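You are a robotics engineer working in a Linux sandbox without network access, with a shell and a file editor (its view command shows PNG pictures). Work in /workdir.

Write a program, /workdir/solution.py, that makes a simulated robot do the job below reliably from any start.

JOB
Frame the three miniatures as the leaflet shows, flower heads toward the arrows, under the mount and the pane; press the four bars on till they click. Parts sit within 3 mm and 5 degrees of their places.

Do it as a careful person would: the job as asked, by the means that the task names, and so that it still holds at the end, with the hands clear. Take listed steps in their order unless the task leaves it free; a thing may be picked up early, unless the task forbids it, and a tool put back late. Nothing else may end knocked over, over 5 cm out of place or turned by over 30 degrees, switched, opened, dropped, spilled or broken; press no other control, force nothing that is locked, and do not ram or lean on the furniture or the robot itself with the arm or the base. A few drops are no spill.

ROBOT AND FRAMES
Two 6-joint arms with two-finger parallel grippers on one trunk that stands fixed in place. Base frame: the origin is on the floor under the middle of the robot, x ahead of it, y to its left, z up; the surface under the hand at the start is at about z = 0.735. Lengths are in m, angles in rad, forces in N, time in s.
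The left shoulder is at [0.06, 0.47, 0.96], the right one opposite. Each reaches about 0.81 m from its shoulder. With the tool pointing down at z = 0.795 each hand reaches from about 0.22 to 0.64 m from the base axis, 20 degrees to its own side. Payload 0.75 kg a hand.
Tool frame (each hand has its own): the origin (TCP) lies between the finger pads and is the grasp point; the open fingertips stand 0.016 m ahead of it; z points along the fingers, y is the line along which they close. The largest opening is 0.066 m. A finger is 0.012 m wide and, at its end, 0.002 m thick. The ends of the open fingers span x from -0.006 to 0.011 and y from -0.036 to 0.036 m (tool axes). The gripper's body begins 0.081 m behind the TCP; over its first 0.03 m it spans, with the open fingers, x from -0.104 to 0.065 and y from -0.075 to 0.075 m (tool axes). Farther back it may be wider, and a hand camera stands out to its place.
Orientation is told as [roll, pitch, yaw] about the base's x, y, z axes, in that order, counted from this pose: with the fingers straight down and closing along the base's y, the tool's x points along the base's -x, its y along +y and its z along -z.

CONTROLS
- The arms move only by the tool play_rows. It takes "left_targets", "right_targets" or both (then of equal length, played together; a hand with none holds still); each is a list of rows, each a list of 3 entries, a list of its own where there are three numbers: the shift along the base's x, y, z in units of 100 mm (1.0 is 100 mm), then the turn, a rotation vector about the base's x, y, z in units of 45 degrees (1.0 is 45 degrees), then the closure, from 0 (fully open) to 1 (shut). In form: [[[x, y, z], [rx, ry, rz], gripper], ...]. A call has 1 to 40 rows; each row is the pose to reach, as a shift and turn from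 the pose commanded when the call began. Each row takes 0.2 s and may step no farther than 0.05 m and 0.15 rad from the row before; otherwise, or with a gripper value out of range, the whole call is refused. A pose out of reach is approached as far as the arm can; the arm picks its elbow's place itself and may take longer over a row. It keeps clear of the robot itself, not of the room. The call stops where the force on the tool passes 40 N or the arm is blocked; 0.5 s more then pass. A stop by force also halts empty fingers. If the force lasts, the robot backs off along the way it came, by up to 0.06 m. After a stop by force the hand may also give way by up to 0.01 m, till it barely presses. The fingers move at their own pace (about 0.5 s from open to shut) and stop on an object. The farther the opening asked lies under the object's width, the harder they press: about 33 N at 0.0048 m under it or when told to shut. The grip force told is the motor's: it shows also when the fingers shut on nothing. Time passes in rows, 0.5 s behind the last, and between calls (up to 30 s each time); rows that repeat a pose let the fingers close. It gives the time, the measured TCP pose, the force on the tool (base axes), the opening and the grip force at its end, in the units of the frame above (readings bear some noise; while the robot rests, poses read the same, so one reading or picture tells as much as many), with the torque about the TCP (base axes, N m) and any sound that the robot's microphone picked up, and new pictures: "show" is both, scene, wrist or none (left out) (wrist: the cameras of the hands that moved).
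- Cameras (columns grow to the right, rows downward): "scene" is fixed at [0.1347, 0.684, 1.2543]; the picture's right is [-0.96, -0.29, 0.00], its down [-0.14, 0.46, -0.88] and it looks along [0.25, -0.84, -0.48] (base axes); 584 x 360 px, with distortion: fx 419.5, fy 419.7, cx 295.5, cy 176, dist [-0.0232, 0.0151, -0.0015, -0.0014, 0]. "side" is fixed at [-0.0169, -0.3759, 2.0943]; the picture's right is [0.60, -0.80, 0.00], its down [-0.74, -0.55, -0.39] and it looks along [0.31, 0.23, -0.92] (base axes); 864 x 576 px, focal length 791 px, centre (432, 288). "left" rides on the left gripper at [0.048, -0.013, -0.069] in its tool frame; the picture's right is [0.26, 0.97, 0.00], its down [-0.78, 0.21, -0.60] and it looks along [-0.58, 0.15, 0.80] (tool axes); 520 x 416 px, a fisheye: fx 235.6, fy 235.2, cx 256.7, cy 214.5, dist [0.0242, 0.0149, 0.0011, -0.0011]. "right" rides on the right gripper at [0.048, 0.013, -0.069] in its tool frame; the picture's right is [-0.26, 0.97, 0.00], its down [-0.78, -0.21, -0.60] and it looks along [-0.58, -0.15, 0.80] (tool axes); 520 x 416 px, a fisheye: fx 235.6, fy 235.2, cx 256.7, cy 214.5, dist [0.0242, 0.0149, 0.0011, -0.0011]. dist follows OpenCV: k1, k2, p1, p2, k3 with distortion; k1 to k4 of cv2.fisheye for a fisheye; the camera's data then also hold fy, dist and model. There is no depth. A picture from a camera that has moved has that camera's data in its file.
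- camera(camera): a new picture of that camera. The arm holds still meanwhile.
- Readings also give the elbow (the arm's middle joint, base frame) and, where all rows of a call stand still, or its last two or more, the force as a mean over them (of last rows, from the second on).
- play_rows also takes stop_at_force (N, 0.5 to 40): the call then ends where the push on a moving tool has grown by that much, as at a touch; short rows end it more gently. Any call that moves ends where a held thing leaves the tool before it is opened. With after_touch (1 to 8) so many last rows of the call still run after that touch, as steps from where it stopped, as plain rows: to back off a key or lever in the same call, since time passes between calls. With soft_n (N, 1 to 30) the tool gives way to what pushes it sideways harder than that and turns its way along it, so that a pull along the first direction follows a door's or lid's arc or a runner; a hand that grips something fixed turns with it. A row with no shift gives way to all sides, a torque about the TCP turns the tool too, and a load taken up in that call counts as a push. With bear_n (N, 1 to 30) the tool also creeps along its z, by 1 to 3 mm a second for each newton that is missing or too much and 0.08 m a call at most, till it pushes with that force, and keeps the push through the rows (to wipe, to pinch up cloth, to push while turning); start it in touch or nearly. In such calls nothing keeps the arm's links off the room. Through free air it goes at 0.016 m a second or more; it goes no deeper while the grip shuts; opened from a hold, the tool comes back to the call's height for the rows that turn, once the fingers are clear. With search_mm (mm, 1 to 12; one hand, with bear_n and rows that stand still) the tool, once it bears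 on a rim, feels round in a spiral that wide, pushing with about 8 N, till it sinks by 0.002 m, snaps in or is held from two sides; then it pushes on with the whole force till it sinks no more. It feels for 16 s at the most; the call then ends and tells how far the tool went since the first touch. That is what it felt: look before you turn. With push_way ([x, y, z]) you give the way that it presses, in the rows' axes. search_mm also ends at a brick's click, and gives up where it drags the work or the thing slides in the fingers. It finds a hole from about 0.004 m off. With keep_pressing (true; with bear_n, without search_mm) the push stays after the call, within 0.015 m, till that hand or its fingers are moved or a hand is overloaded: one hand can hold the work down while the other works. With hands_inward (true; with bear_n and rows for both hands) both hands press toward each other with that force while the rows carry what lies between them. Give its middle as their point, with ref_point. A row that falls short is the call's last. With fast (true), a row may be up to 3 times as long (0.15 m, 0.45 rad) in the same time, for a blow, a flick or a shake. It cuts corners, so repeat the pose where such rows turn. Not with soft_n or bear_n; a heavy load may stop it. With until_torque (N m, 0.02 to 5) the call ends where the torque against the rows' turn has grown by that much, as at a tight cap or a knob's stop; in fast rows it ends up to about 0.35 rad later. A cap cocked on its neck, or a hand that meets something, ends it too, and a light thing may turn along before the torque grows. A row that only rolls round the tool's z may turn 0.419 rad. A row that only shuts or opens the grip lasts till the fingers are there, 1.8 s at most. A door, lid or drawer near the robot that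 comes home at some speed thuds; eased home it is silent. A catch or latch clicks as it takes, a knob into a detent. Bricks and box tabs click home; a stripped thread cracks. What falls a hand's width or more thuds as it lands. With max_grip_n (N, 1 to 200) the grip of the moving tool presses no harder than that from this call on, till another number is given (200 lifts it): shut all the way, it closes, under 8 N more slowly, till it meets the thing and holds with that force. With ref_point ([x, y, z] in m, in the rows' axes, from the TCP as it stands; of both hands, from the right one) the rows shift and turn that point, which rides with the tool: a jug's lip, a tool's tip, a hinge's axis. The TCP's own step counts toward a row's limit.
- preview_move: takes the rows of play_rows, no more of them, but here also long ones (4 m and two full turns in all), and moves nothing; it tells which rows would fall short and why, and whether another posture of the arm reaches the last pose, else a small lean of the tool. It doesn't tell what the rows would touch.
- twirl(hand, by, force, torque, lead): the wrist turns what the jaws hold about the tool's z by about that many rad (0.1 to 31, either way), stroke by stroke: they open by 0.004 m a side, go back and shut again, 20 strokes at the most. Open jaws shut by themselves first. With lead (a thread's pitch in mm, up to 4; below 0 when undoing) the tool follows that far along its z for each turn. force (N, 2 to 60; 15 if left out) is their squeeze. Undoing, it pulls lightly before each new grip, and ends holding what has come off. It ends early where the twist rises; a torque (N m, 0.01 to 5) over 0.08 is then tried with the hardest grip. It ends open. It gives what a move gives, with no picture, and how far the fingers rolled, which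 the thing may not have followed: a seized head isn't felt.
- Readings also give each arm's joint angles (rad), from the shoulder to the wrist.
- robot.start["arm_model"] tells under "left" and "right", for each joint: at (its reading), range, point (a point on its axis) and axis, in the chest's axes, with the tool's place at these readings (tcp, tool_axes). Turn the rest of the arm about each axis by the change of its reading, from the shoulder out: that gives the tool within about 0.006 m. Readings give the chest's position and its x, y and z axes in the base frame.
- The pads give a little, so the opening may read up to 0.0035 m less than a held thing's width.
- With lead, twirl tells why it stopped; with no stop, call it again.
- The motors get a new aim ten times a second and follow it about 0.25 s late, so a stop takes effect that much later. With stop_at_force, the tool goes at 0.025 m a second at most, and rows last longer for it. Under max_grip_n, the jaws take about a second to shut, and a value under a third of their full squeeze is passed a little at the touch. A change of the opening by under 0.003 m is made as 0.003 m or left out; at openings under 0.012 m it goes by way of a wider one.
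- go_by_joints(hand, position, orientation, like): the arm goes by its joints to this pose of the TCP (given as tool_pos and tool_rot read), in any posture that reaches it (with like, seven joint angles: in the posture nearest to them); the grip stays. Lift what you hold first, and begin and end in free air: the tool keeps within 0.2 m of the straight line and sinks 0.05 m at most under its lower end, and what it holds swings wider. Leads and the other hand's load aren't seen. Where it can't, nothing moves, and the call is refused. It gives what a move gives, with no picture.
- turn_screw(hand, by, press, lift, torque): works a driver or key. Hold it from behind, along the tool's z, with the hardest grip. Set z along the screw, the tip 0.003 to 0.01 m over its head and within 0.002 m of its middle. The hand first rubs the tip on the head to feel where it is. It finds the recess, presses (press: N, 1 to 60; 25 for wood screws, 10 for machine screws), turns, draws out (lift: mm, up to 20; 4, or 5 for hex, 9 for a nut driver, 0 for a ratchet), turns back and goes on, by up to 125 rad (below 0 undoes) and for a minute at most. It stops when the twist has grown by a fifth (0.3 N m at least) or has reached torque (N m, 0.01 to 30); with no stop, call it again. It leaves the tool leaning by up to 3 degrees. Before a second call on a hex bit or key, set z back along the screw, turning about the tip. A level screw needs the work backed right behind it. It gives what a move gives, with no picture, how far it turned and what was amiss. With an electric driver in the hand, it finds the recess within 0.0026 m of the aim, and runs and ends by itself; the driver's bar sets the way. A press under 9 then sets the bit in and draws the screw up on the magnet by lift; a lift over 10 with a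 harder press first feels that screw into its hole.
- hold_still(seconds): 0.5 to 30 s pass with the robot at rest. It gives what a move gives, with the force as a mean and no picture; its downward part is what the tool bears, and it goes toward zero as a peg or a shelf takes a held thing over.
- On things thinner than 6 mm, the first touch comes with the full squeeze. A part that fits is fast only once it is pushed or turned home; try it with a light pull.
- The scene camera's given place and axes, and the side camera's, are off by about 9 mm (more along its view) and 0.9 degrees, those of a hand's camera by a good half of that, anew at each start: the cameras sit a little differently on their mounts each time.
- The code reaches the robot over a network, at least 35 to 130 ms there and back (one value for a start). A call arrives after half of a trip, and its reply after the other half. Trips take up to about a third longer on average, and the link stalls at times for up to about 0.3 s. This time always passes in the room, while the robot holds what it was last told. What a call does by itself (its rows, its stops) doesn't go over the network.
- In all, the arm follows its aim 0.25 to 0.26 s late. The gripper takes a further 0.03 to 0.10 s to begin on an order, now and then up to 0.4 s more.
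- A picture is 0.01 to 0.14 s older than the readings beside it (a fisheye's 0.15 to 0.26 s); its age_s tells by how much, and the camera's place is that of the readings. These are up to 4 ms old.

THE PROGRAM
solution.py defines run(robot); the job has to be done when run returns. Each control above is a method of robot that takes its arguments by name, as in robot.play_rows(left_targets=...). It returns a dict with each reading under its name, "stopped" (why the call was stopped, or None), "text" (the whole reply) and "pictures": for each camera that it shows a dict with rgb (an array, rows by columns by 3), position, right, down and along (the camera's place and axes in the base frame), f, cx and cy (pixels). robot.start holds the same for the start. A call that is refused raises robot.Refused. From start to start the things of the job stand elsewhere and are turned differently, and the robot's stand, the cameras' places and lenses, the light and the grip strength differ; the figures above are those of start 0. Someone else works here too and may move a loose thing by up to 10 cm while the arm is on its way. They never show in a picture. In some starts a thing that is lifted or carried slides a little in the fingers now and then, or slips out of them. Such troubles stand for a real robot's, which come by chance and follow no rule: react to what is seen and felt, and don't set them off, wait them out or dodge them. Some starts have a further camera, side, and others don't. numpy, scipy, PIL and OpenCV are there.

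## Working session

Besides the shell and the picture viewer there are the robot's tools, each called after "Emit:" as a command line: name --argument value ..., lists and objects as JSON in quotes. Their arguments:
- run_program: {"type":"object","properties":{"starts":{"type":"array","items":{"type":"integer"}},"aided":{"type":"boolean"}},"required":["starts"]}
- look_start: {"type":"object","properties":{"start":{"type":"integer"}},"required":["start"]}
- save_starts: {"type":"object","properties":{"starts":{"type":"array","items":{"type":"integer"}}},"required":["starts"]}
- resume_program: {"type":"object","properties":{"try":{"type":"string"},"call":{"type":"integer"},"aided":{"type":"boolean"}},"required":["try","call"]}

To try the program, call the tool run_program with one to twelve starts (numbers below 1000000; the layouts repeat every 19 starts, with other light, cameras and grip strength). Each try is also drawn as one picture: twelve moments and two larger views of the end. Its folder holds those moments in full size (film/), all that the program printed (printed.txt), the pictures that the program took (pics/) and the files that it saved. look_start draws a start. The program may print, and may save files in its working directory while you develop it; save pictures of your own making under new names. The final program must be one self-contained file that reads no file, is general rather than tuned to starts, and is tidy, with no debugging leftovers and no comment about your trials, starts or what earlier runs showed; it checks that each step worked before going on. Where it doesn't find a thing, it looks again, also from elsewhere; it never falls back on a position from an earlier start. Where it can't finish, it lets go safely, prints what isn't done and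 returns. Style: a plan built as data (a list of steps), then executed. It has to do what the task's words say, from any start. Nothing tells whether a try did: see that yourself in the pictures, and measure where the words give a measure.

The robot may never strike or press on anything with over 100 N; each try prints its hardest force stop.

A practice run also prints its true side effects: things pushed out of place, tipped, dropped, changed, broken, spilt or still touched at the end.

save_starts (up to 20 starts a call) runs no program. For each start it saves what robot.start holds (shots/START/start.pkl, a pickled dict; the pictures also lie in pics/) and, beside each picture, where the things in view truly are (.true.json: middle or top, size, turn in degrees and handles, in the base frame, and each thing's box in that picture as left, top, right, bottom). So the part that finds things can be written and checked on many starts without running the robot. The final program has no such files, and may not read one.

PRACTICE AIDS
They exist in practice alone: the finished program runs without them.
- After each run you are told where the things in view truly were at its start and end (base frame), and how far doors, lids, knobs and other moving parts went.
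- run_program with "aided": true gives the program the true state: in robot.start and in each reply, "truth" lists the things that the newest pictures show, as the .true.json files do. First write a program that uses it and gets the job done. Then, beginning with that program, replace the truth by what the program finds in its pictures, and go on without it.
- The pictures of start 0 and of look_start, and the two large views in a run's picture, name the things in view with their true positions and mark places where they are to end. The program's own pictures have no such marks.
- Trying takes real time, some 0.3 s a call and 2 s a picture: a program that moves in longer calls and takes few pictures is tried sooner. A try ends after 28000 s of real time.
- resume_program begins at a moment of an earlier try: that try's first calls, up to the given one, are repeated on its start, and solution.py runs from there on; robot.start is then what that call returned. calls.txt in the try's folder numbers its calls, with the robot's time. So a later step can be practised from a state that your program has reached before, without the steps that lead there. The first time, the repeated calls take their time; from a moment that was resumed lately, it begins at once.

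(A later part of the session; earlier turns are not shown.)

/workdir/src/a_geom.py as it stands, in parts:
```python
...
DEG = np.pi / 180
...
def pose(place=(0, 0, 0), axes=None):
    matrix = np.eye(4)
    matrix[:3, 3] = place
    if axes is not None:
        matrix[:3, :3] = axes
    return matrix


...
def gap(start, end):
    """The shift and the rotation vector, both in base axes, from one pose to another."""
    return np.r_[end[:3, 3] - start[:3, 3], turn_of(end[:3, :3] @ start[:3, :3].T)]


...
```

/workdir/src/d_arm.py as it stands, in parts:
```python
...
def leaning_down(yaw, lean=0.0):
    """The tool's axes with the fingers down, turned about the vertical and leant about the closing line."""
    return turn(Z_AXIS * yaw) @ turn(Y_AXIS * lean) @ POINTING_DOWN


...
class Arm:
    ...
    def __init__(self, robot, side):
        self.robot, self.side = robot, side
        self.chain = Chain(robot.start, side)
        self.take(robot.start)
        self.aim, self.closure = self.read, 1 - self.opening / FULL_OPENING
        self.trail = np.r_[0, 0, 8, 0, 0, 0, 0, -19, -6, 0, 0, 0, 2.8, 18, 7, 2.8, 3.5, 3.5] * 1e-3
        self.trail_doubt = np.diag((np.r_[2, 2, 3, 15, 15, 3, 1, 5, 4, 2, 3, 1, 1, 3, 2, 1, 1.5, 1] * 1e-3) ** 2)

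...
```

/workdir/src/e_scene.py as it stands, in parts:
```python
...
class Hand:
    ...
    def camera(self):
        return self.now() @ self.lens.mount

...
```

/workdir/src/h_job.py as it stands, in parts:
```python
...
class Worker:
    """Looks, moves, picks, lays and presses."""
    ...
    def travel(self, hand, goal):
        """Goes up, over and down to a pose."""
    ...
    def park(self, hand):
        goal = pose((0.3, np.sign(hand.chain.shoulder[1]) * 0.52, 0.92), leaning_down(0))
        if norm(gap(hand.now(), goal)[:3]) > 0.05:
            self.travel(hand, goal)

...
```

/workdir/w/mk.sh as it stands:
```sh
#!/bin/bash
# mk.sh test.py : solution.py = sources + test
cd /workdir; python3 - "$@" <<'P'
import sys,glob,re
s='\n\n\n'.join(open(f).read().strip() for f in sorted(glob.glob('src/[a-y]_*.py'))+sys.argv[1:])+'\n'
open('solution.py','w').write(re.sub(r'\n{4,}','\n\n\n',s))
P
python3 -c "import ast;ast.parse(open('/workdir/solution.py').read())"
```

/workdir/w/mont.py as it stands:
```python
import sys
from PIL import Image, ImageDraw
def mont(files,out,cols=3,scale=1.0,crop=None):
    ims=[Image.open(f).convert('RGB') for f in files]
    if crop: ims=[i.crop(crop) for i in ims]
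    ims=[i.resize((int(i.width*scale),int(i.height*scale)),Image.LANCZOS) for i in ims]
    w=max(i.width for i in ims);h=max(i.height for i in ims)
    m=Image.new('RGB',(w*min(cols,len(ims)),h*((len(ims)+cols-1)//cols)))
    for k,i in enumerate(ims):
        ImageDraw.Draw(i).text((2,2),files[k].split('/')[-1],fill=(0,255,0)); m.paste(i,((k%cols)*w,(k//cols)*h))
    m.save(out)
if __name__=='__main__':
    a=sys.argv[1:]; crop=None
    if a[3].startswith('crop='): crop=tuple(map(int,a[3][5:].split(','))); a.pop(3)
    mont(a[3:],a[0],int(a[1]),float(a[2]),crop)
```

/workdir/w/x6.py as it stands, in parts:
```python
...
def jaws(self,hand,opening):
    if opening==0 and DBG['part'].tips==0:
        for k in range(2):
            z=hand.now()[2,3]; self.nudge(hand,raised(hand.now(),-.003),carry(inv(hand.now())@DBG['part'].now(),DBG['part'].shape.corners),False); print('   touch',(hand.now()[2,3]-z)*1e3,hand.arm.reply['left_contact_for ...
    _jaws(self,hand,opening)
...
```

Emit:
run_program --starts '[1]' --aided true

```text
start 1: the program ran to its end; ended at 102 s after 291 calls; force stops 0; side effects: frame mount is still touched; picture: runs/010_start1/film.png
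truly, at the start (base frame, m): triple picture frame middle [0.404, -0.03, 0.751], turned -85.0 degrees; pink cosmos miniature middle [0.327, 0.173, 0.749], turned -83.0 degrees; purple agapanthus miniature middle [0.308, 0.331, 0.749], turned -83.0 degrees; yellow daisy miniature middle [0.318, 0.252, 0.749], turned -83.0 degrees; green window mount middle [0.402, 0.262, 0.75], turned -83.0 degrees; clear pane middle [0.491, 0.272, 0.75], turned -83.0 degrees; long frame bar middle [0.496, -0.154, 0.746], turned 89.0 degrees; long frame bar middle [0.4, -0.317, 0.747], turned -96.0 degrees; short frame bar middle [0.293, -0.298, 0.747], turned 72.0 degrees; short frame bar middle [0.277, -0.182, 0.747], turned -142.0 degrees; board for frame bars middle [0.375, -0.314, 0.738], turned -96.0 degrees; board for pictures middle [0.402, 0.262, 0.742], turned -83.0 degrees; leaflet middle [0.622, -0.035, 0.882], turned -90.0 degrees
truly, at the end (base frame, m): triple picture frame middle [0.404, -0.03, 0.751], turned -85.0 degrees; pink cosmos miniature middle [0.327, 0.173, 0.749], turned -83.0 degrees; purple agapanthus miniature middle [0.308, 0.331, 0.749], turned -83.0 degrees; yellow daisy miniature middle [0.318, 0.252, 0.749], turned -83.0 degrees; green window mount middle [0.298, 0.52, 0.913], turned 0.0 degrees; clear pane middle [0.491, 0.272, 0.75], turned -83.0 degrees; long frame bar middle [0.496, -0.154, 0.746], turned 89.0 degrees; long frame bar middle [0.4, -0.317, 0.747], turned -96.0 degrees; short frame bar middle [0.293, -0.298, 0.747], turned 72.0 degrees; short frame bar middle [0.277, -0.182, 0.747], turned -142.0 degrees; board for frame bars middle [0.375, -0.314, 0.738], turned -96.0 degrees; board for pictures middle [0.402, 0.262, 0.742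], turned -83.0 degrees
1  2.3  3.2]
      n 0.6/0.1 -> 1.1/-0.0 [-0.3 -1.   2.4  1.2  5.  -0.7]
      n 1.1/-0.0 -> 0.4/0.3 [ 0.  -1.7  2.4 -0.6 -7.9  0.2]
 L13 t=71 frame:91/0.99 boardp:27/1.00 pink:31/1.00 yellow:22/1.00 mount:171/0.86
     held [-0.1  0.  -0. ] [-0.1 -0.5 -0.1]     part [-0.   0.2  2.6] [ 0.  -0.1 -0. ] F [ 2.3 -4.1 -0.1] w 58.9
      n 0.2/3.6 -> 0.5/0.2 [ 0.4  6.6 -0.4 -1.4 -8.1  1.1]
 L14 t=72 frame:87/0.99 boardp:25/1.00 pink:31/1.00 yellow:21/0.96 mount:172/0.87
     held [-0.1  0.   0. ] [-0.1 -0.5 -0.1]     part [ 0.4  0.4 -0.8] [ 0.1 -0.3 -0. ] F [-5.1  9.6  6.5] w 58.9
== release mount left cost 1.0 grip [-6.8  0.  13. ] lean 0 on table
 L15 t=74 frame:158/0.99(1.7mm,0.3d) boardp:56/1.00 pink:30/1.00 yellow:22/1.00 mount:171/0.86(1.5mm,0.2d)
     part [ 0.6 -0.7 -1.4] [ 0.  -0.2  0. ] F [ 3.2 -8.3 -4.4] w 66.0
== pick mount left cost 0.0 grip [ 3.8  0.  16. ] lean 0 on frame
 L16 t=82 frame:273/0.96(2.4mm,0.4d) boardp:15/1.00 mount:164/0.75(1.2mm,0.2d) long2:12/0.90 short1:33/0.72
     tool [-4.1  1.4 58. ] [ 0.3  0.3 -0.1]
 L17 t=83 frame:243/0.99(1.4mm,0.3d) mount:172/0.85 short2:25/0.67 short1:30/0.63
     tool [ 1.9 -1.3 20.2] [-0.2 -0.4 -0.3]
      n 2.3/14.2 -> 1.5/-0.1 [-0.5 26.2  0.6  7.4 -9.6  2.9]
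      n 1.5/-0.1 -> 1.0/-0.6 [ 0.3  1.2 -0.4  3.4 -6.9 -7.3]
 L18 t=85 frame:208/0.98 mount:187/0.92 short1:31/0.63
     tool [-0.8  0.2  5.2] [ 0.2  0.4 -0.2]
      n 1.1/5.2 -> 1.1/-1.1 [-1.2 12.1 -0.6  1.8 -9.6  7. ]
      n 1.1/-1.1 -> 0.3/-1.0 [-0.2 -0.  -0.6 -2.2 -4.9 -6.4]
      n 0.3/-1.0 -> 1.3/-1.0 [-0.5 -0.5  0.9  1.5 -6.5  3.7]
      n 1.3/-1.0 -> 1.3/-1.0 [0. 0. 0. 0. 0. 0.]
      n 1.3/-1.0 -> 0.4/-0.3 [ 0.5 -0.1 -2.3 -1.5  8.6 -3.7]
 L19 t=90 frame:197/0.98 mount:180/0.94 short1:28/0.56
     tool [ 0.5 -0.7 -0.2] [ 0.   0.3 -0.2]
      n 0.0/3.0 -> 0.6/2.1 [-0.2  2.6 -2.  -0.9 -3.3  0.2]
   touch -0.8742624396927967 [-5.2, 9.8, 7.6] 0.733923322642318
      n 0.0/3.0 -> 0.6/3.0 [-0.6  1.  -2.   1.2  1.5  2.8]
   touch -0.001337401942635985 [-5.2, 8.9, 8.2] 0.7339219641224577
 L20 t=94 frame:191/0.98 mount:172/0.94 short1:27/0.55
     held [-1.6  0.1  1.2] [ 0.1 -0.3 -0. ]     part [-39.5 -98.8 -19.6] [-0.1  0.  -5.2] F [-5.   9.9  9.6] w 58.9
 L21 t=95 frame:253/0.99 mount:144/0.78 short2:25/0.69 short1:34/0.70
     held [-1.6  0.1  1.2] [ 0.2 -0.2 -0. ]     part [-39.7 -98.5   9.8] [-0.1 -0.1 -5.1] F [-0.9  1.1 -7. ] w 58.9
== lay mount left cost 0.0 grip [ 3.8  0.  16. ] lean 0 on frame
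TROUBLE the left hand has no way to its goal
```

```bash
cd /workdir; grep PROBE runs/010*/printed.txt; grep -E "miniature" w/truth.txt | awk '{print $4,$5}' | tr -d '[,' | sort -n | head -8 | tr '\n' ';'
```

```text
PROBE -90 0 0.755 0 [145, 240, 240, 240, 250]
PROBE -90 0 0.755 0.5 [145, 240, 240, 240, 250]
PROBE -90 0 0.8 0 [145, 235, 230, 230, 240]
PROBE -90 0 0.85 0 [145, 145, 145, 145, 145]
PROBE 90 0 0.755 0.2 [145, 245, 245, 245, 250]
PROBE -90 20 0.755 0.2 [145, 255, 255, 255, 255]
PROBE 0 0 0.755 0.2 [145, 210, 210, 210, 235]
PROBE 180 0 0.755 0.2 [145, 205, 205, 205, 280]
PROBE 0 -20 0.755 0.2 [145, 270, 275, 270, 260]
0.23 0.281;0.239 0.36;0.247 0.44;0.253 0.272;0.253 0.352;0.253 0.432;0.283 0.234;0.287 0.314;
```

```bash
cd /workdir
d=runs/007_start1; grep -n "== " $d/printed.txt | sed -n 10,16p | cut -c1-60; grep -A12 "== pick pane" $d/printed.txt | grep " L" | cut -c1-40; ls $d/pics | sed -n '150,156p'
```

```text
98:== pick mount left cost 1.2 grip [-63.5   0.   13. ] lean
111:== lay mount left cost 1.2 grip [-63.5   0.   13. ] lean
124:== release mount left cost 1.2 grip [-63.5   0.   13. ] 
127:== pick pane left cost 1.2 grip [-63.5   0.   13. ] lean
140:== lay pane left cost 1.2 grip [-63.5   0.   13. ] lean 
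225:== release pane left cost 1.2 grip [-63.5   0.   13. ] l
228:== pick long2 right cost 0.8 grip [-46.5   0.   19. ] le
 L60 t=175 boardp:84/1.00 pane:123/0.99
 L61 t=176 boardp:68/1.00 pane:144/1.00
 L62 t=183 boardp:61/1.00 pane:145/1.00
 L63 t=189 boardp:57/1.00 pane:136/0.99
 L64 t=191 boardp:55/1.00 pane:123/0.98(
 L65 t=192 boardp:67/1.00 pane:81/0.65
218_left.png
220_left.json
220_left.png
222_left.json
222_left.png
225_left.json
225_left.png
```

```bash
cd /workdir; d=runs/007_start1; python3 w/mont.py /tmp/m.png 2 0.75 $d/L060.jpg $d/L065.jpg; ls $d/pics/*left.png | sed -n '56,68p' | tr '\n' ' '
```

```text
runs/007_start1/pics/173_left.png runs/007_start1/pics/175_left.png runs/007_start1/pics/179_left.png runs/007_start1/pics/181_left.png runs/007_start1/pics/183_left.png runs/007_start1/pics/191_left.png runs/007_start1/pics/198_left.png runs/007_start1/pics/200_left.png runs/007_start1/pics/202_left.png runs/007_start1/pics/204_left.png runs/007_start1/pics/206_left.png runs/007_start1/pics/212_left.png runs/007_start1/pics/214_left.png 
```

View /tmp/m.png

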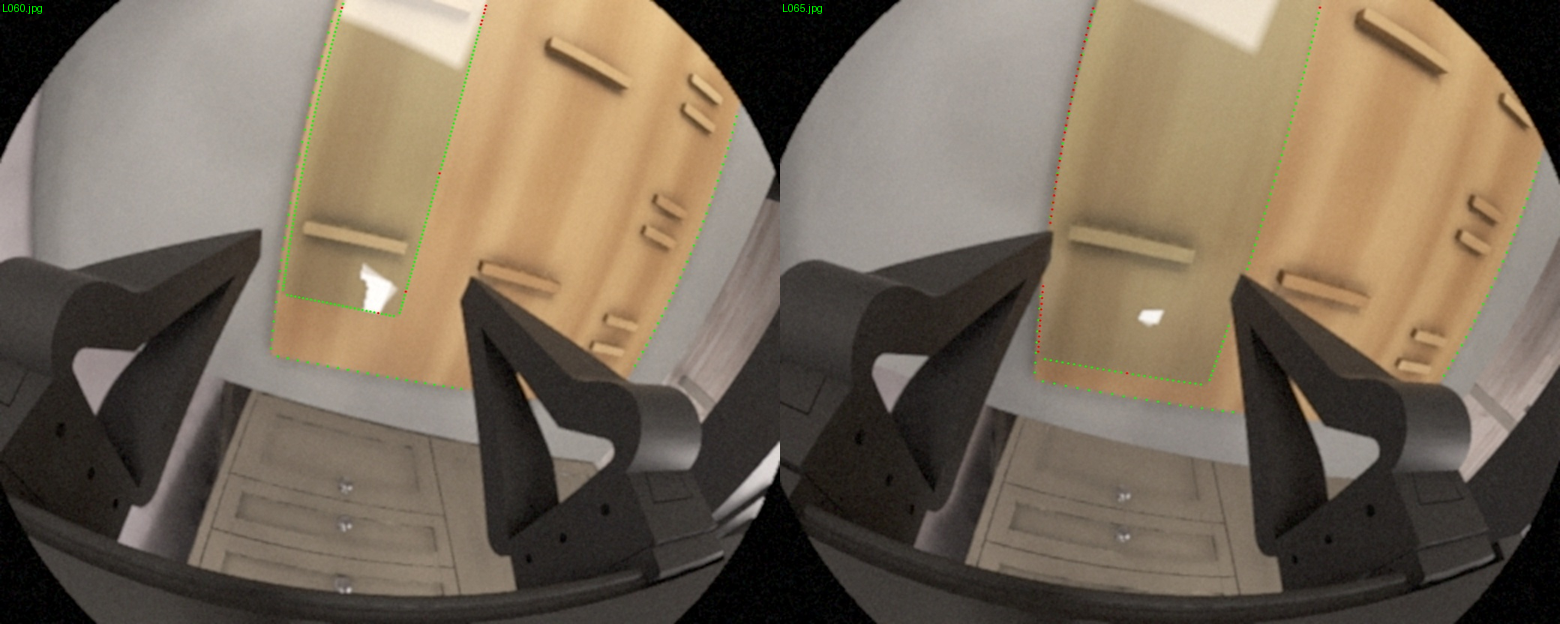

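```bash
cd /workdir
cat > w/x7.py <<'P'
import pickle,re
def run(robot):
    w=Worker(robot); log=[]; f=[t for t in robot.start['truth'] if 'triple' in t['name']]
    if f: fx,fy=f[0]['centre'][:2]
    else: fx,fy=.45,0
    def shot(h,x,y,z,lean):
        w.travel(h,pose((x,y,z),leaning_down(0,lean*DEG))); log.append((h.side,{k:v for k,v in h.arm.reply.items() if k!='pictures'},robot.camera(camera=h.side)['pictures'][h.side]))
    w.park(w.right)
    for h,s in((w.left,1),(w.right,-1)):
        for x,y,z,l in((.3,.08,.98,0),(.43,.08,.97,-20),(.43,.36,.97,-20),(.3,.36,.98,0)): shot(h,x,s*(y+(.05 if s<0 and y>.2 else 0)),z,l)
        if s<0: shot(h,max(fx-.03,.4),fy-.05,.98,-55); shot(h,fx+.04,fy-.13,.86,-40)
        w.park(h)
    pickle.dump((robot.start,log),open('log.pkl','wb'))
    if abs(fx-.404)<.001:
      h=w.left; w.jaws(h,.03); out=[]
      for x in(.235,.23,.225,.22,.215):
        rows=[]
        for p in((.33,.28,.9),(x,.28,.9),(x,.28,.755)):
            d=gap(h.arm.aim,pose(p,leaning_down(-np.pi/2))); rows.append([list(d[:3]*10),list(d[3:]/(45*DEG)),h.arm.closure])
        print('PROBE',x,robot.preview_move(left_targets=rows)['text'][:120])
P
w/mk.sh w/x7.py
```

```text
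(no output)
```

Emit:
run_program --starts '[20,21,22,24,26,29,30,34,35,38]' --aided true

```text
start 20: the program ran to its end; ended at 46 s after 29 calls; force stops 0; side effects: none; picture: runs/011_start20/film.png
truly, at the start (base frame, m): triple picture frame middle [0.404, -0.03, 0.751], turned -85.0 degrees; pink cosmos miniature middle [0.327, 0.173, 0.749], turned -83.0 degrees; purple agapanthus miniature middle [0.308, 0.331, 0.749], turned -83.0 degrees; yellow daisy miniature middle [0.318, 0.252, 0.749], turned -83.0 degrees; green window mount middle [0.402, 0.262, 0.75], turned -83.0 degrees; clear pane middle [0.491, 0.272, 0.75], turned -83.0 degrees; long frame bar middle [0.496, -0.154, 0.746], turned 89.0 degrees; long frame bar middle [0.4, -0.317, 0.747], turned -96.0 degrees; short frame bar middle [0.293, -0.298, 0.747], turned 72.0 degrees; short frame bar middle [0.277, -0.182, 0.747], turned -142.0 degrees; board for pictures middle [0.402, 0.262, 0.742], turned -83.0 degrees; leaflet middle [0.622, -0.035, 0.882], turned -90.0 degrees; board for frame bars middle [0.375, -0.314, 0.738], turned -96.0 degrees
truly, at the end (base frame, m): triple picture frame middle [0.404, -0.03, 0.751], turned -85.0 degrees; pink cosmos miniature middle [0.327, 0.173, 0.749], turned -83.0 degrees; purple agapanthus miniature middle [0.308, 0.331, 0.749], turned -83.0 degrees; yellow daisy miniature middle [0.318, 0.252, 0.749], turned -83.0 degrees; green window mount middle [0.402, 0.262, 0.75], turned -83.0 degrees; clear pane middle [0.491, 0.272, 0.75], turned -83.0 degrees; long frame bar middle [0.496, -0.154, 0.746], turned 89.0 degrees; long frame bar middle [0.4, -0.317, 0.747], turned -96.0 degrees; short frame bar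 middle [0.293, -0.298, 0.747], turned 72.0 degrees; short frame bar middle [0.277, -0.182, 0.747], turned -142.0 degrees; board for frame bars middle [0.375, -0.314, 0.738], turned -96.0 degrees; board for pictures middle [0.402, 0.262, 0.742], turned -83.0 degrees
PROBE 0.235 every row is in reach
PROBE 0.23 every row is in reach
PROBE 0.225 every row is in reach
PROBE 0.22 left hand would fall short: row 3 (row 3: the arm would meet the robot's body; short by 0.017 m and 0.0 rad; no clear po
PROBE 0.215 left hand would fall short: row 3 (row 3: the arm would meet the robot's body; short by 0.04 m and 0.0 rad; no clear pos

start 21: the program ran to its end; ended at 43 s after 23 calls; force stops 0; side effects: none; picture: runs/011_start21/film.png
truly, at the start (base frame, m): triple picture frame middle [0.416, -0.122, 0.751], turned -86.0 degrees; pink cosmos miniature middle [0.306, 0.08, 0.749], turned -89.0 degrees; purple agapanthus miniature middle [0.302, 0.24, 0.749], turned -89.0 degrees; yellow daisy miniature middle [0.304, 0.16, 0.749], turned -89.0 degrees; green window mount middle [0.389, 0.162, 0.75], turned -89.0 degrees; clear pane middle [0.479, 0.164, 0.75], turned -89.0 degrees; long frame bar middle [0.553, -0.5, 0.746], turned -129.0 degrees; long frame bar middle [0.425, -0.438, 0.747], turned -93.0 degrees; short frame bar middle [0.289, -0.076, 0.741], turned -169.0 degrees; short frame bar middle [0.323, -0.3, 0.747], turned 102.0 degrees; board for pictures middle [0.389, 0.162, 0.742], turned -89.0 degrees; leaflet middle [0.616, -0.132, 0.882], turned -91.0 degrees; board for frame bars middle [0.401, -0.437, 0.738], turned -93.0 degrees; leaflet middle [0.624, -0.365, 1.417], turned -90.0 degrees
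truly, at the end (base frame, m): triple picture frame middle [0.416, -0.122, 0.751], turned -86.0 degrees; pink cosmos miniature middle [0.306, 0.08, 0.749], turned -89.0 degrees; purple agapanthus miniature middle [0.302, 0.24, 0.749], turned -89.0 degrees; yellow daisy miniature middle [0.304, 0.16, 0.749], turned -89.0 degrees; green window mount middle [0.389, 0.162, 0.75], turned -89.0 degrees; clear pane middle [0.479, 0.164, 0.75], turned -89.0 degrees; long frame bar middle [0.553, -0.5, 0.746], turned -129.0 degrees; long frame bar middle [0.425, -0.438, 0.747], turned -93.0 degrees; short frame bar middle [0.289, -0.076, 0.741], turned -169.0 degrees; short frame bar middle [0.323, -0.3, 0.747], turned 102.0 degrees; board for frame bars middle [0.401, -0.437, 0.738], turned -93.0 degrees; board for pictures middle [0.389, 0.162, 0.742], turned -89.0 degrees

start 22: the program ran to its end; ended at 42 s after 23 calls; force stops 0; side effects: none; picture: runs/011_start22/film.png
truly, at the start (base frame, m): triple picture frame middle [0.52, -0.135, 0.751], turned -90.0 degrees; pink cosmos miniature middle [0.403, 0.057, 0.749], turned -86.0 degrees; purple agapanthus miniature middle [0.392, 0.217, 0.749], turned -86.0 degrees; yellow daisy miniature middle [0.397, 0.137, 0.749], turned -86.0 degrees; green window mount middle [0.482, 0.143, 0.75], turned -86.0 degrees; clear pane middle [0.572, 0.15, 0.75], turned -86.0 degrees; long frame bar middle [0.574, -0.42, 0.747], turned -89.0 degrees; long frame bar middle [0.514, -0.42, 0.747], turned -89.0 degrees; short frame bar middle [0.613, -0.191, 0.741], turned 80.0 degrees; short frame bar middle [0.408, -0.098, 0.741], turned 149.0 degrees; board for pictures middle [0.482, 0.143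, 0.742], turned -86.0 degrees; board for frame bars middle [0.489, -0.42, 0.738], turned -89.0 degrees; leaflet middle [0.722, -0.135, 0.882], turned -90.0 degrees
truly, at the end (base frame, m): triple picture frame middle [0.52, -0.135, 0.751], turned -90.0 degrees; pink cosmos miniature middle [0.403, 0.057, 0.749], turned -86.0 degrees; purple agapanthus miniature middle [0.392, 0.217, 0.749], turned -86.0 degrees; yellow daisy miniature middle [0.397, 0.137, 0.749], turned -86.0 degrees; green window mount middle [0.482, 0.143, 0.75], turned -86.0 degrees; clear pane middle [0.572, 0.15, 0.75], turned -86.0 degrees; long frame bar middle [0.574, -0.42, 0.747], turned -89.0 degrees; long frame bar middle [0.514, -0.42, 0.747], turned -89.0 degrees; short frame bar middle [0.613, -0.191, 0.741], turned 80.0 degrees; short frame bar middle [0.408, -0.098, 0.741], turned 149.0 degrees; board for frame bars middle [0.489, -0.42, 0.738], turned -89.0 degrees

start 24: the program ran to its end; ended at 43 s after 23 calls; force stops 0; side effects: none; picture: runs/011_start24/film.png
truly, at the start (base frame, m): triple picture frame middle [0.412, -0.073, 0.751], turned -91.0 degrees; pink cosmos miniature middle [0.31, 0.134, 0.749], turned -94.0 degrees; purple agapanthus miniature middle [0.322, 0.293, 0.749], turned -94.0 degrees; yellow daisy miniature middle [0.316, 0.214, 0.749], turned -94.0 degrees; green window mount middle [0.401, 0.207, 0.75], turned -94.0 degrees; clear pane middle [0.491, 0.2, 0.75], turned -94.0 degrees; long frame bar middle [0.244, -0.378, 0.741], turned 89.0 degrees; long frame bar middle [0.425, -0.37, 0.747], turned -90.0 degrees; short frame bar middle [0.532, -0.37, 0.745], turned -172.0 degrees; short frame bar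 middle [0.364, -0.287, 0.747], turned -81.0 degrees; board for pictures middle [0.401, 0.207, 0.742], turned -94.0 degrees; leaflet middle [0.615, -0.081, 0.882], turned -89.0 degrees; board for frame bars middle [0.4, -0.37, 0.738], turned -90.0 degrees; leaflet middle [0.624, -0.315, 1.417], turned -90.0 degrees
truly, at the end (base frame, m): triple picture frame middle [0.412, -0.073, 0.751], turned -91.0 degrees; pink cosmos miniature middle [0.31, 0.134, 0.749], turned -94.0 degrees; purple agapanthus miniature middle [0.322, 0.293, 0.749], turned -94.0 degrees; yellow daisy miniature middle [0.316, 0.214, 0.749], turned -94.0 degrees; green window mount middle [0.401, 0.207, 0.75], turned -94.0 degrees; clear pane middle [0.491, 0.2, 0.75], turned -94.0 degrees; long frame bar middle [0.244, -0.378, 0.741], turned 89.0 degrees; long frame bar middle [0.425, -0.37, 0.747], turned -90.0 degrees; short frame bar middle [0.532, -0.37, 0.745], turned -172.0 degrees; short frame bar middle [0.364, -0.287, 0.747], turned -81.0 degrees; board for frame bars middle [0.4, -0.37, 0.738], turned -90.0 degrees; board for pictures middle [0.401, 0.207, 0.742], turned -94.0 degrees

start 26: the program ran to its end; ended at 45 s after 23 calls; force stops 0; side effects: none; picture: runs/011_start26/film.png
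truly, at the start (base frame, m): triple picture frame middle [0.473, 0.077, 0.751], turned -95.0 degrees; pink cosmos miniature middle [0.38, 0.283, 0.749], turned -85.0 degrees; purple agapanthus miniature middle [0.366, 0.442, 0.749], turned -85.0 degrees; yellow daisy miniature middle [0.373, 0.363, 0.749], turned -85.0 degrees; green window mount middle [0.458, 0.37, 0.75], turned -85.0 degrees; clear pane middle [0.547, 0.377, 0.75], turned -85.0 degrees; long frame bar middle [0.617, -0.18, 0.746], turned -179.0 degrees; long frame bar middle [0.475, -0.22, 0.747], turned -90.0 degrees; short frame bar middle [0.307, -0.222, 0.745], turned 113.0 degrees; short frame bar middle [0.324, 0.022, 0.741], turned 156.0 degrees; board for pictures middle [0.458, 0.37, 0.742], turned -85.0 degrees; board for frame bars middle [0.45, -0.22, 0.738], turned -90.0 degrees; leaflet middle [0.672, 0.065, 0.882], turned -90.0 degrees
truly, at the end (base frame, m): triple picture frame middle [0.473, 0.077, 0.751], turned -95.0 degrees; pink cosmos miniature middle [0.38, 0.283, 0.749], turned -85.0 degrees; purple agapanthus miniature middle [0.366, 0.442, 0.749], turned -85.0 degrees; yellow daisy miniature middle [0.373, 0.363, 0.749], turned -85.0 degrees; green window mount middle [0.458, 0.37, 0.75], turned -85.0 degrees; clear pane middle [0.547, 0.377, 0.75], turned -85.0 degrees; long frame bar middle [0.617, -0.18, 0.746], turned -179.0 degrees; long frame bar middle [0.475, -0.22, 0.747], turned -90.0 degrees; short frame bar middle [0.307, -0.222, 0.745], turned 113.0 degrees; short frame bar middle [0.324, 0.022, 0.741], turned 156.0 degrees; board for pictures middle [0.458, 0.37, 0.742], turned -85.0 degrees; board for frame bars middle [0.45, -0.22, 0.738],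 turned -90.0 degrees

start 29: the program crashed; ended at 1 s after 1 calls; force stops 0; side effects: none; picture: runs/011_start29/film.png
truly, at the start (base frame, m): triple picture frame middle [0.361, 0.064, 0.751], turned -94.0 degrees; pink cosmos miniature middle [0.23, 0.281, 0.749], turned -96.0 degrees; purple agapanthus miniature middle [0.247, 0.44, 0.749], turned -96.0 degrees; yellow daisy miniature middle [0.239, 0.36, 0.749], turned -96.0 degrees; green window mount middle [0.323, 0.352, 0.75], turned -96.0 degrees; clear pane middle [0.413, 0.342, 0.75], turned -96.0 degrees; long frame bar middle [0.519, -0.287, 0.745], turned -63.0 degrees; long frame bar middle [0.373, -0.238, 0.747], turned -88.0 degrees; short frame bar middle [0.459, 0.014, 0.741], turned -16.0 degrees; short frame bar middle [0.322, -0.175, 0.747], turned -33.0 degrees; leaflet middle [0.559, 0.083, 0.882], turned -90.0 degrees; board for frame bars middle [0.349, -0.239, 0.738], turned -88.0 degrees; board for pictures middle [0.323, 0.352, 0.742], turned -96.0 degrees
truly, at the end (base frame, m): triple picture frame middle [0.361, 0.064, 0.751], turned -94.0 degrees; pink cosmos miniature middle [0.23, 0.281, 0.749], turned -96.0 degrees; purple agapanthus miniature middle [0.247, 0.44, 0.749], turned -96.0 degrees; yellow daisy miniature middle [0.239, 0.36, 0.749], turned -96.0 degrees; green window mount middle [0.323, 0.352, 0.75], turned -96.0 degrees; clear pane middle [0.413, 0.342, 0.75], turned -96.0 degrees; long frame bar middle [0.519, -0.287, 0.745], turned -63.0 degrees; long frame bar middle [0.373, -0.238, 0.747], turned -88.0 degrees; short frame bar middle [0.459, 0.014, 0.741], turned -16.0 degrees; short frame bar middle [0.322, -0.175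, 0.747], turned -33.0 degrees; leaflet middle [0.559, 0.083, 0.882], turned -90.0 degrees; board for frame bars middle [0.349, -0.239, 0.738], turned -88.0 degrees; board for pictures middle [0.323, 0.352, 0.742], turned -96.0 degrees
Traceback (most recent call last):
  File "solution.py", line 1044, in run
    w.park(w.right)
    ~~~~~~^^^^^^^^^
  File "solution.py", line 936, in park
    self.travel(hand, goal)
    ~~~~~~~~~~~^^^^^^^^^^^^
  File "solution.py", line 930, in travel
    if not hand.arm.follow(path):
           ~~~~~~~~~~~~~~~^^^^^^
  File "solution.py", line 618, in follow
    arrived = self.play(aims + aims[-1:] * hold, **options)
  File "solution.py", line 593, in play
    self.take(self.robot.play_rows(**{f"{self.side}_targets": targets}, **options))
              ~~~~~~~~~~~~~~~~~~~~^^^^^^^^^^^^^^^^^^^^^^^^^^^^^^^^^^^^^^^^^^^^^^^^
Refused: -0.0015151515151514694 is not a number from 0 to 1

start 30: the program ran to its end; ended at 42 s after 23 calls; force stops 0; side effects: none; picture: runs/011_start30/film.png
truly, at the start (base frame, m): triple picture frame middle [0.491, -0.13, 0.751], turned -107.0 degrees; pink cosmos miniature middle [0.425, 0.075, 0.749], turned -89.0 degrees; purple agapanthus miniature middle [0.422, 0.235, 0.749], turned -89.0 degrees; yellow daisy miniature middle [0.424, 0.155, 0.749], turned -89.0 degrees; green window mount middle [0.509, 0.157, 0.75], turned -89.0 degrees; clear pane middle [0.599, 0.158, 0.75], turned -89.0 degrees; long frame bar middle [0.54, -0.487, 0.747], turned 90.0 degrees; long frame bar middle [0.503, -0.422, 0.747], turned -93.0 degrees; short frame bar middle [0.442, -0.491, 0.747], turned -137.0 degrees; short frame bar middle [0.36, -0.315, 0.747], turned -126.0 degrees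; board for pictures middle [0.509, 0.157, 0.742], turned -89.0 degrees; board for frame bars middle [0.478, -0.421, 0.738], turned -93.0 degrees; leaflet middle [0.716, -0.11, 0.882], turned -90.0 degrees
truly, at the end (base frame, m): triple picture frame middle [0.491, -0.13, 0.751], turned -107.0 degrees; pink cosmos miniature middle [0.425, 0.075, 0.749], turned -89.0 degrees; purple agapanthus miniature middle [0.422, 0.235, 0.749], turned -89.0 degrees; yellow daisy miniature middle [0.424, 0.155, 0.749], turned -89.0 degrees; green window mount middle [0.509, 0.157, 0.75], turned -89.0 degrees; clear pane middle [0.599, 0.158, 0.75], turned -89.0 degrees; long frame bar middle [0.54, -0.487, 0.747], turned 90.0 degrees; long frame bar middle [0.503, -0.422, 0.747], turned -93.0 degrees; short frame bar middle [0.442, -0.491, 0.747], turned -137.0 degrees; short frame bar middle [0.36, -0.315, 0.747], turned -126.0 degrees; board for frame bars middle [0.478, -0.421, 0.738], turned -93.0 degrees

start 34: the program ran to its end; ended at 46 s after 23 calls; force stops 0; side effects: none; picture: runs/011_start34/film.png
truly, at the start (base frame, m): triple picture frame middle [0.405, 0.017, 0.751], turned -76.0 degrees; pink cosmos miniature middle [0.283, 0.234, 0.749], turned -93.0 degrees; purple agapanthus miniature middle [0.291, 0.394, 0.749], turned -93.0 degrees; yellow daisy miniature middle [0.287, 0.314, 0.749], turned -93.0 degrees; green window mount middle [0.372, 0.31, 0.75], turned -93.0 degrees; clear pane middle [0.462, 0.305, 0.75], turned -93.0 degrees; long frame bar middle [0.253, -0.257, 0.745], turned -74.0 degrees; long frame bar middle [0.425, -0.264, 0.747], turned -90.0 degrees; short frame bar middle [0.235, 0.038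, 0.741], turned -165.0 degrees; short frame bar middle [0.502, -0.359, 0.747], turned -95.0 degrees; board for pictures middle [0.372, 0.31, 0.742], turned -93.0 degrees; leaflet middle [0.609, -0.008, 0.882], turned -90.0 degrees; board for frame bars middle [0.4, -0.264, 0.738], turned -90.0 degrees
truly, at the end (base frame, m): triple picture frame middle [0.405, 0.017, 0.751], turned -76.0 degrees; pink cosmos miniature middle [0.283, 0.234, 0.749], turned -93.0 degrees; purple agapanthus miniature middle [0.291, 0.394, 0.749], turned -93.0 degrees; yellow daisy miniature middle [0.287, 0.314, 0.749], turned -93.0 degrees; green window mount middle [0.372, 0.31, 0.75], turned -93.0 degrees; clear pane middle [0.462, 0.305, 0.75], turned -93.0 degrees; long frame bar middle [0.253, -0.257, 0.745], turned -74.0 degrees; long frame bar middle [0.425, -0.264, 0.747], turned -90.0 degrees; short frame bar middle [0.235, 0.038, 0.741], turned -165.0 degrees; short frame bar middle [0.502, -0.359, 0.747], turned -95.0 degrees; board for pictures middle [0.372, 0.31, 0.742], turned -93.0 degrees; board for frame bars middle [0.4, -0.264, 0.738], turned -90.0 degrees

start 35: the program ran to its end; ended at 43 s after 23 calls; force stops 0; side effects: none; picture: runs/011_start35/film.png
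truly, at the start (base frame, m): triple picture frame middle [0.588, -0.03, 0.751], turned -89.0 degrees; pink cosmos miniature middle [0.457, 0.164, 0.749], turned -88.0 degrees; purple agapanthus miniature middle [0.453, 0.324, 0.749], turned -88.0 degrees; yellow daisy miniature middle [0.455, 0.244, 0.749], turned -88.0 degrees; green window mount middle [0.54, 0.246, 0.75], turned -88.0 degrees; clear pane middle [0.63, 0.249, 0.75], turned -88.0 degrees; long frame bar middle [0.421, -0.139, 0.744], turned 79.0 degrees; long frame bar middle [0.575, -0.32, 0.747], turned -90.0 degrees; short frame bar middle [0.389, -0.287, 0.741], turned 78.0 degrees; short frame bar middle [0.39, -0.375, 0.741], turned -118.0 degrees; board for frame bars middle [0.55, -0.32, 0.738], turned -90.0 degrees; board for pictures middle [0.54, 0.246, 0.742], turned -88.0 degrees; leaflet middle [0.766, -0.018, 0.882], turned -90.0 degrees
truly, at the end (base frame, m): triple picture frame middle [0.588, -0.03, 0.751], turned -89.0 degrees; pink cosmos miniature middle [0.457, 0.164, 0.749], turned -88.0 degrees; purple agapanthus miniature middle [0.453, 0.324, 0.749], turned -88.0 degrees; yellow daisy miniature middle [0.455, 0.244, 0.749], turned -88.0 degrees; green window mount middle [0.54, 0.246, 0.75], turned -88.0 degrees; clear pane middle [0.63, 0.249, 0.75], turned -88.0 degrees; long frame bar middle [0.421, -0.139, 0.744], turned 79.0 degrees; long frame bar middle [0.575, -0.32, 0.747], turned -90.0 degrees; short frame bar middle [0.389, -0.287, 0.741], turned 78.0 degrees; short frame bar middle [0.39, -0.375, 0.741], turned -118.0 degrees; board for frame bars middle [0.55, -0.32, 0.738], turned -90.0 degrees; board for pictures middle [0.54, 0.246, 0.742], turned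 -88.0 degrees

start 38: the program ran to its end; ended at 43 s after 23 calls; force stops 0; side effects: none; picture: runs/011_start38/film.png
truly, at the start (base frame, m): triple picture frame middle [0.453, -0.128, 0.751], turned -82.0 degrees; pink cosmos miniature middle [0.368, 0.078, 0.749], turned -83.0 degrees; purple agapanthus miniature middle [0.348, 0.237, 0.749], turned -83.0 degrees; yellow daisy miniature middle [0.358, 0.157, 0.749], turned -83.0 degrees; green window mount middle [0.442, 0.168, 0.75], turned -83.0 degrees; clear pane middle [0.532, 0.179, 0.75], turned -83.0 degrees; long frame bar middle [0.557, -0.261, 0.746], turned -92.0 degrees; long frame bar middle [0.454, -0.428, 0.747], turned -97.0 degrees; short frame bar middle [0.684, -0.451, 0.741], turned -102.0 degrees; short frame bar middle [0.338, -0.13, 0.741], turned 25.0 degrees; board for frame bars middle [0.429, -0.425, 0.738], turned -97.0 degrees; board for pictures middle [0.442, 0.168, 0.742], turned -83.0 degrees; leaflet middle [0.672, -0.135, 0.882], turned -90.0 degrees
truly, at the end (base frame, m): triple picture frame middle [0.453, -0.128, 0.751], turned -82.0 degrees; pink cosmos miniature middle [0.368, 0.078, 0.749], turned -83.0 degrees; purple agapanthus miniature middle [0.348, 0.237, 0.749], turned -83.0 degrees; yellow daisy miniature middle [0.358, 0.157, 0.749], turned -83.0 degrees; green window mount middle [0.442, 0.168, 0.75], turned -83.0 degrees; clear pane middle [0.532, 0.179, 0.75], turned -83.0 degrees; long frame bar middle [0.557, -0.261, 0.746], turned -92.0 degrees; long frame bar middle [0.454, -0.428, 0.747], turned -97.0 degrees; short frame bar middle [0.684, -0.451, 0.741], turned -102.0 degrees; short frame bar middle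 [0.338, -0.13, 0.741], turned 25.0 degrees; board for frame bars middle [0.429, -0.425, 0.738], turned -97.0 degrees; board for pictures middle [0.442, 0.168, 0.742], turned -83.0 degrees
```

```bash
cd /workdir
sed -i 's|self.aim, self.closure = self.read, 1 - self.opening / FULL_OPENING|self.aim, self.closure = self.read, 0.0|' src/d_arm.py
d=runs/011_start26/pics; python3 w/mont.py /tmp/m.png 4 0.75 $(ls $d/*.png | grep -v 000_)
```

```text
(no output)
```

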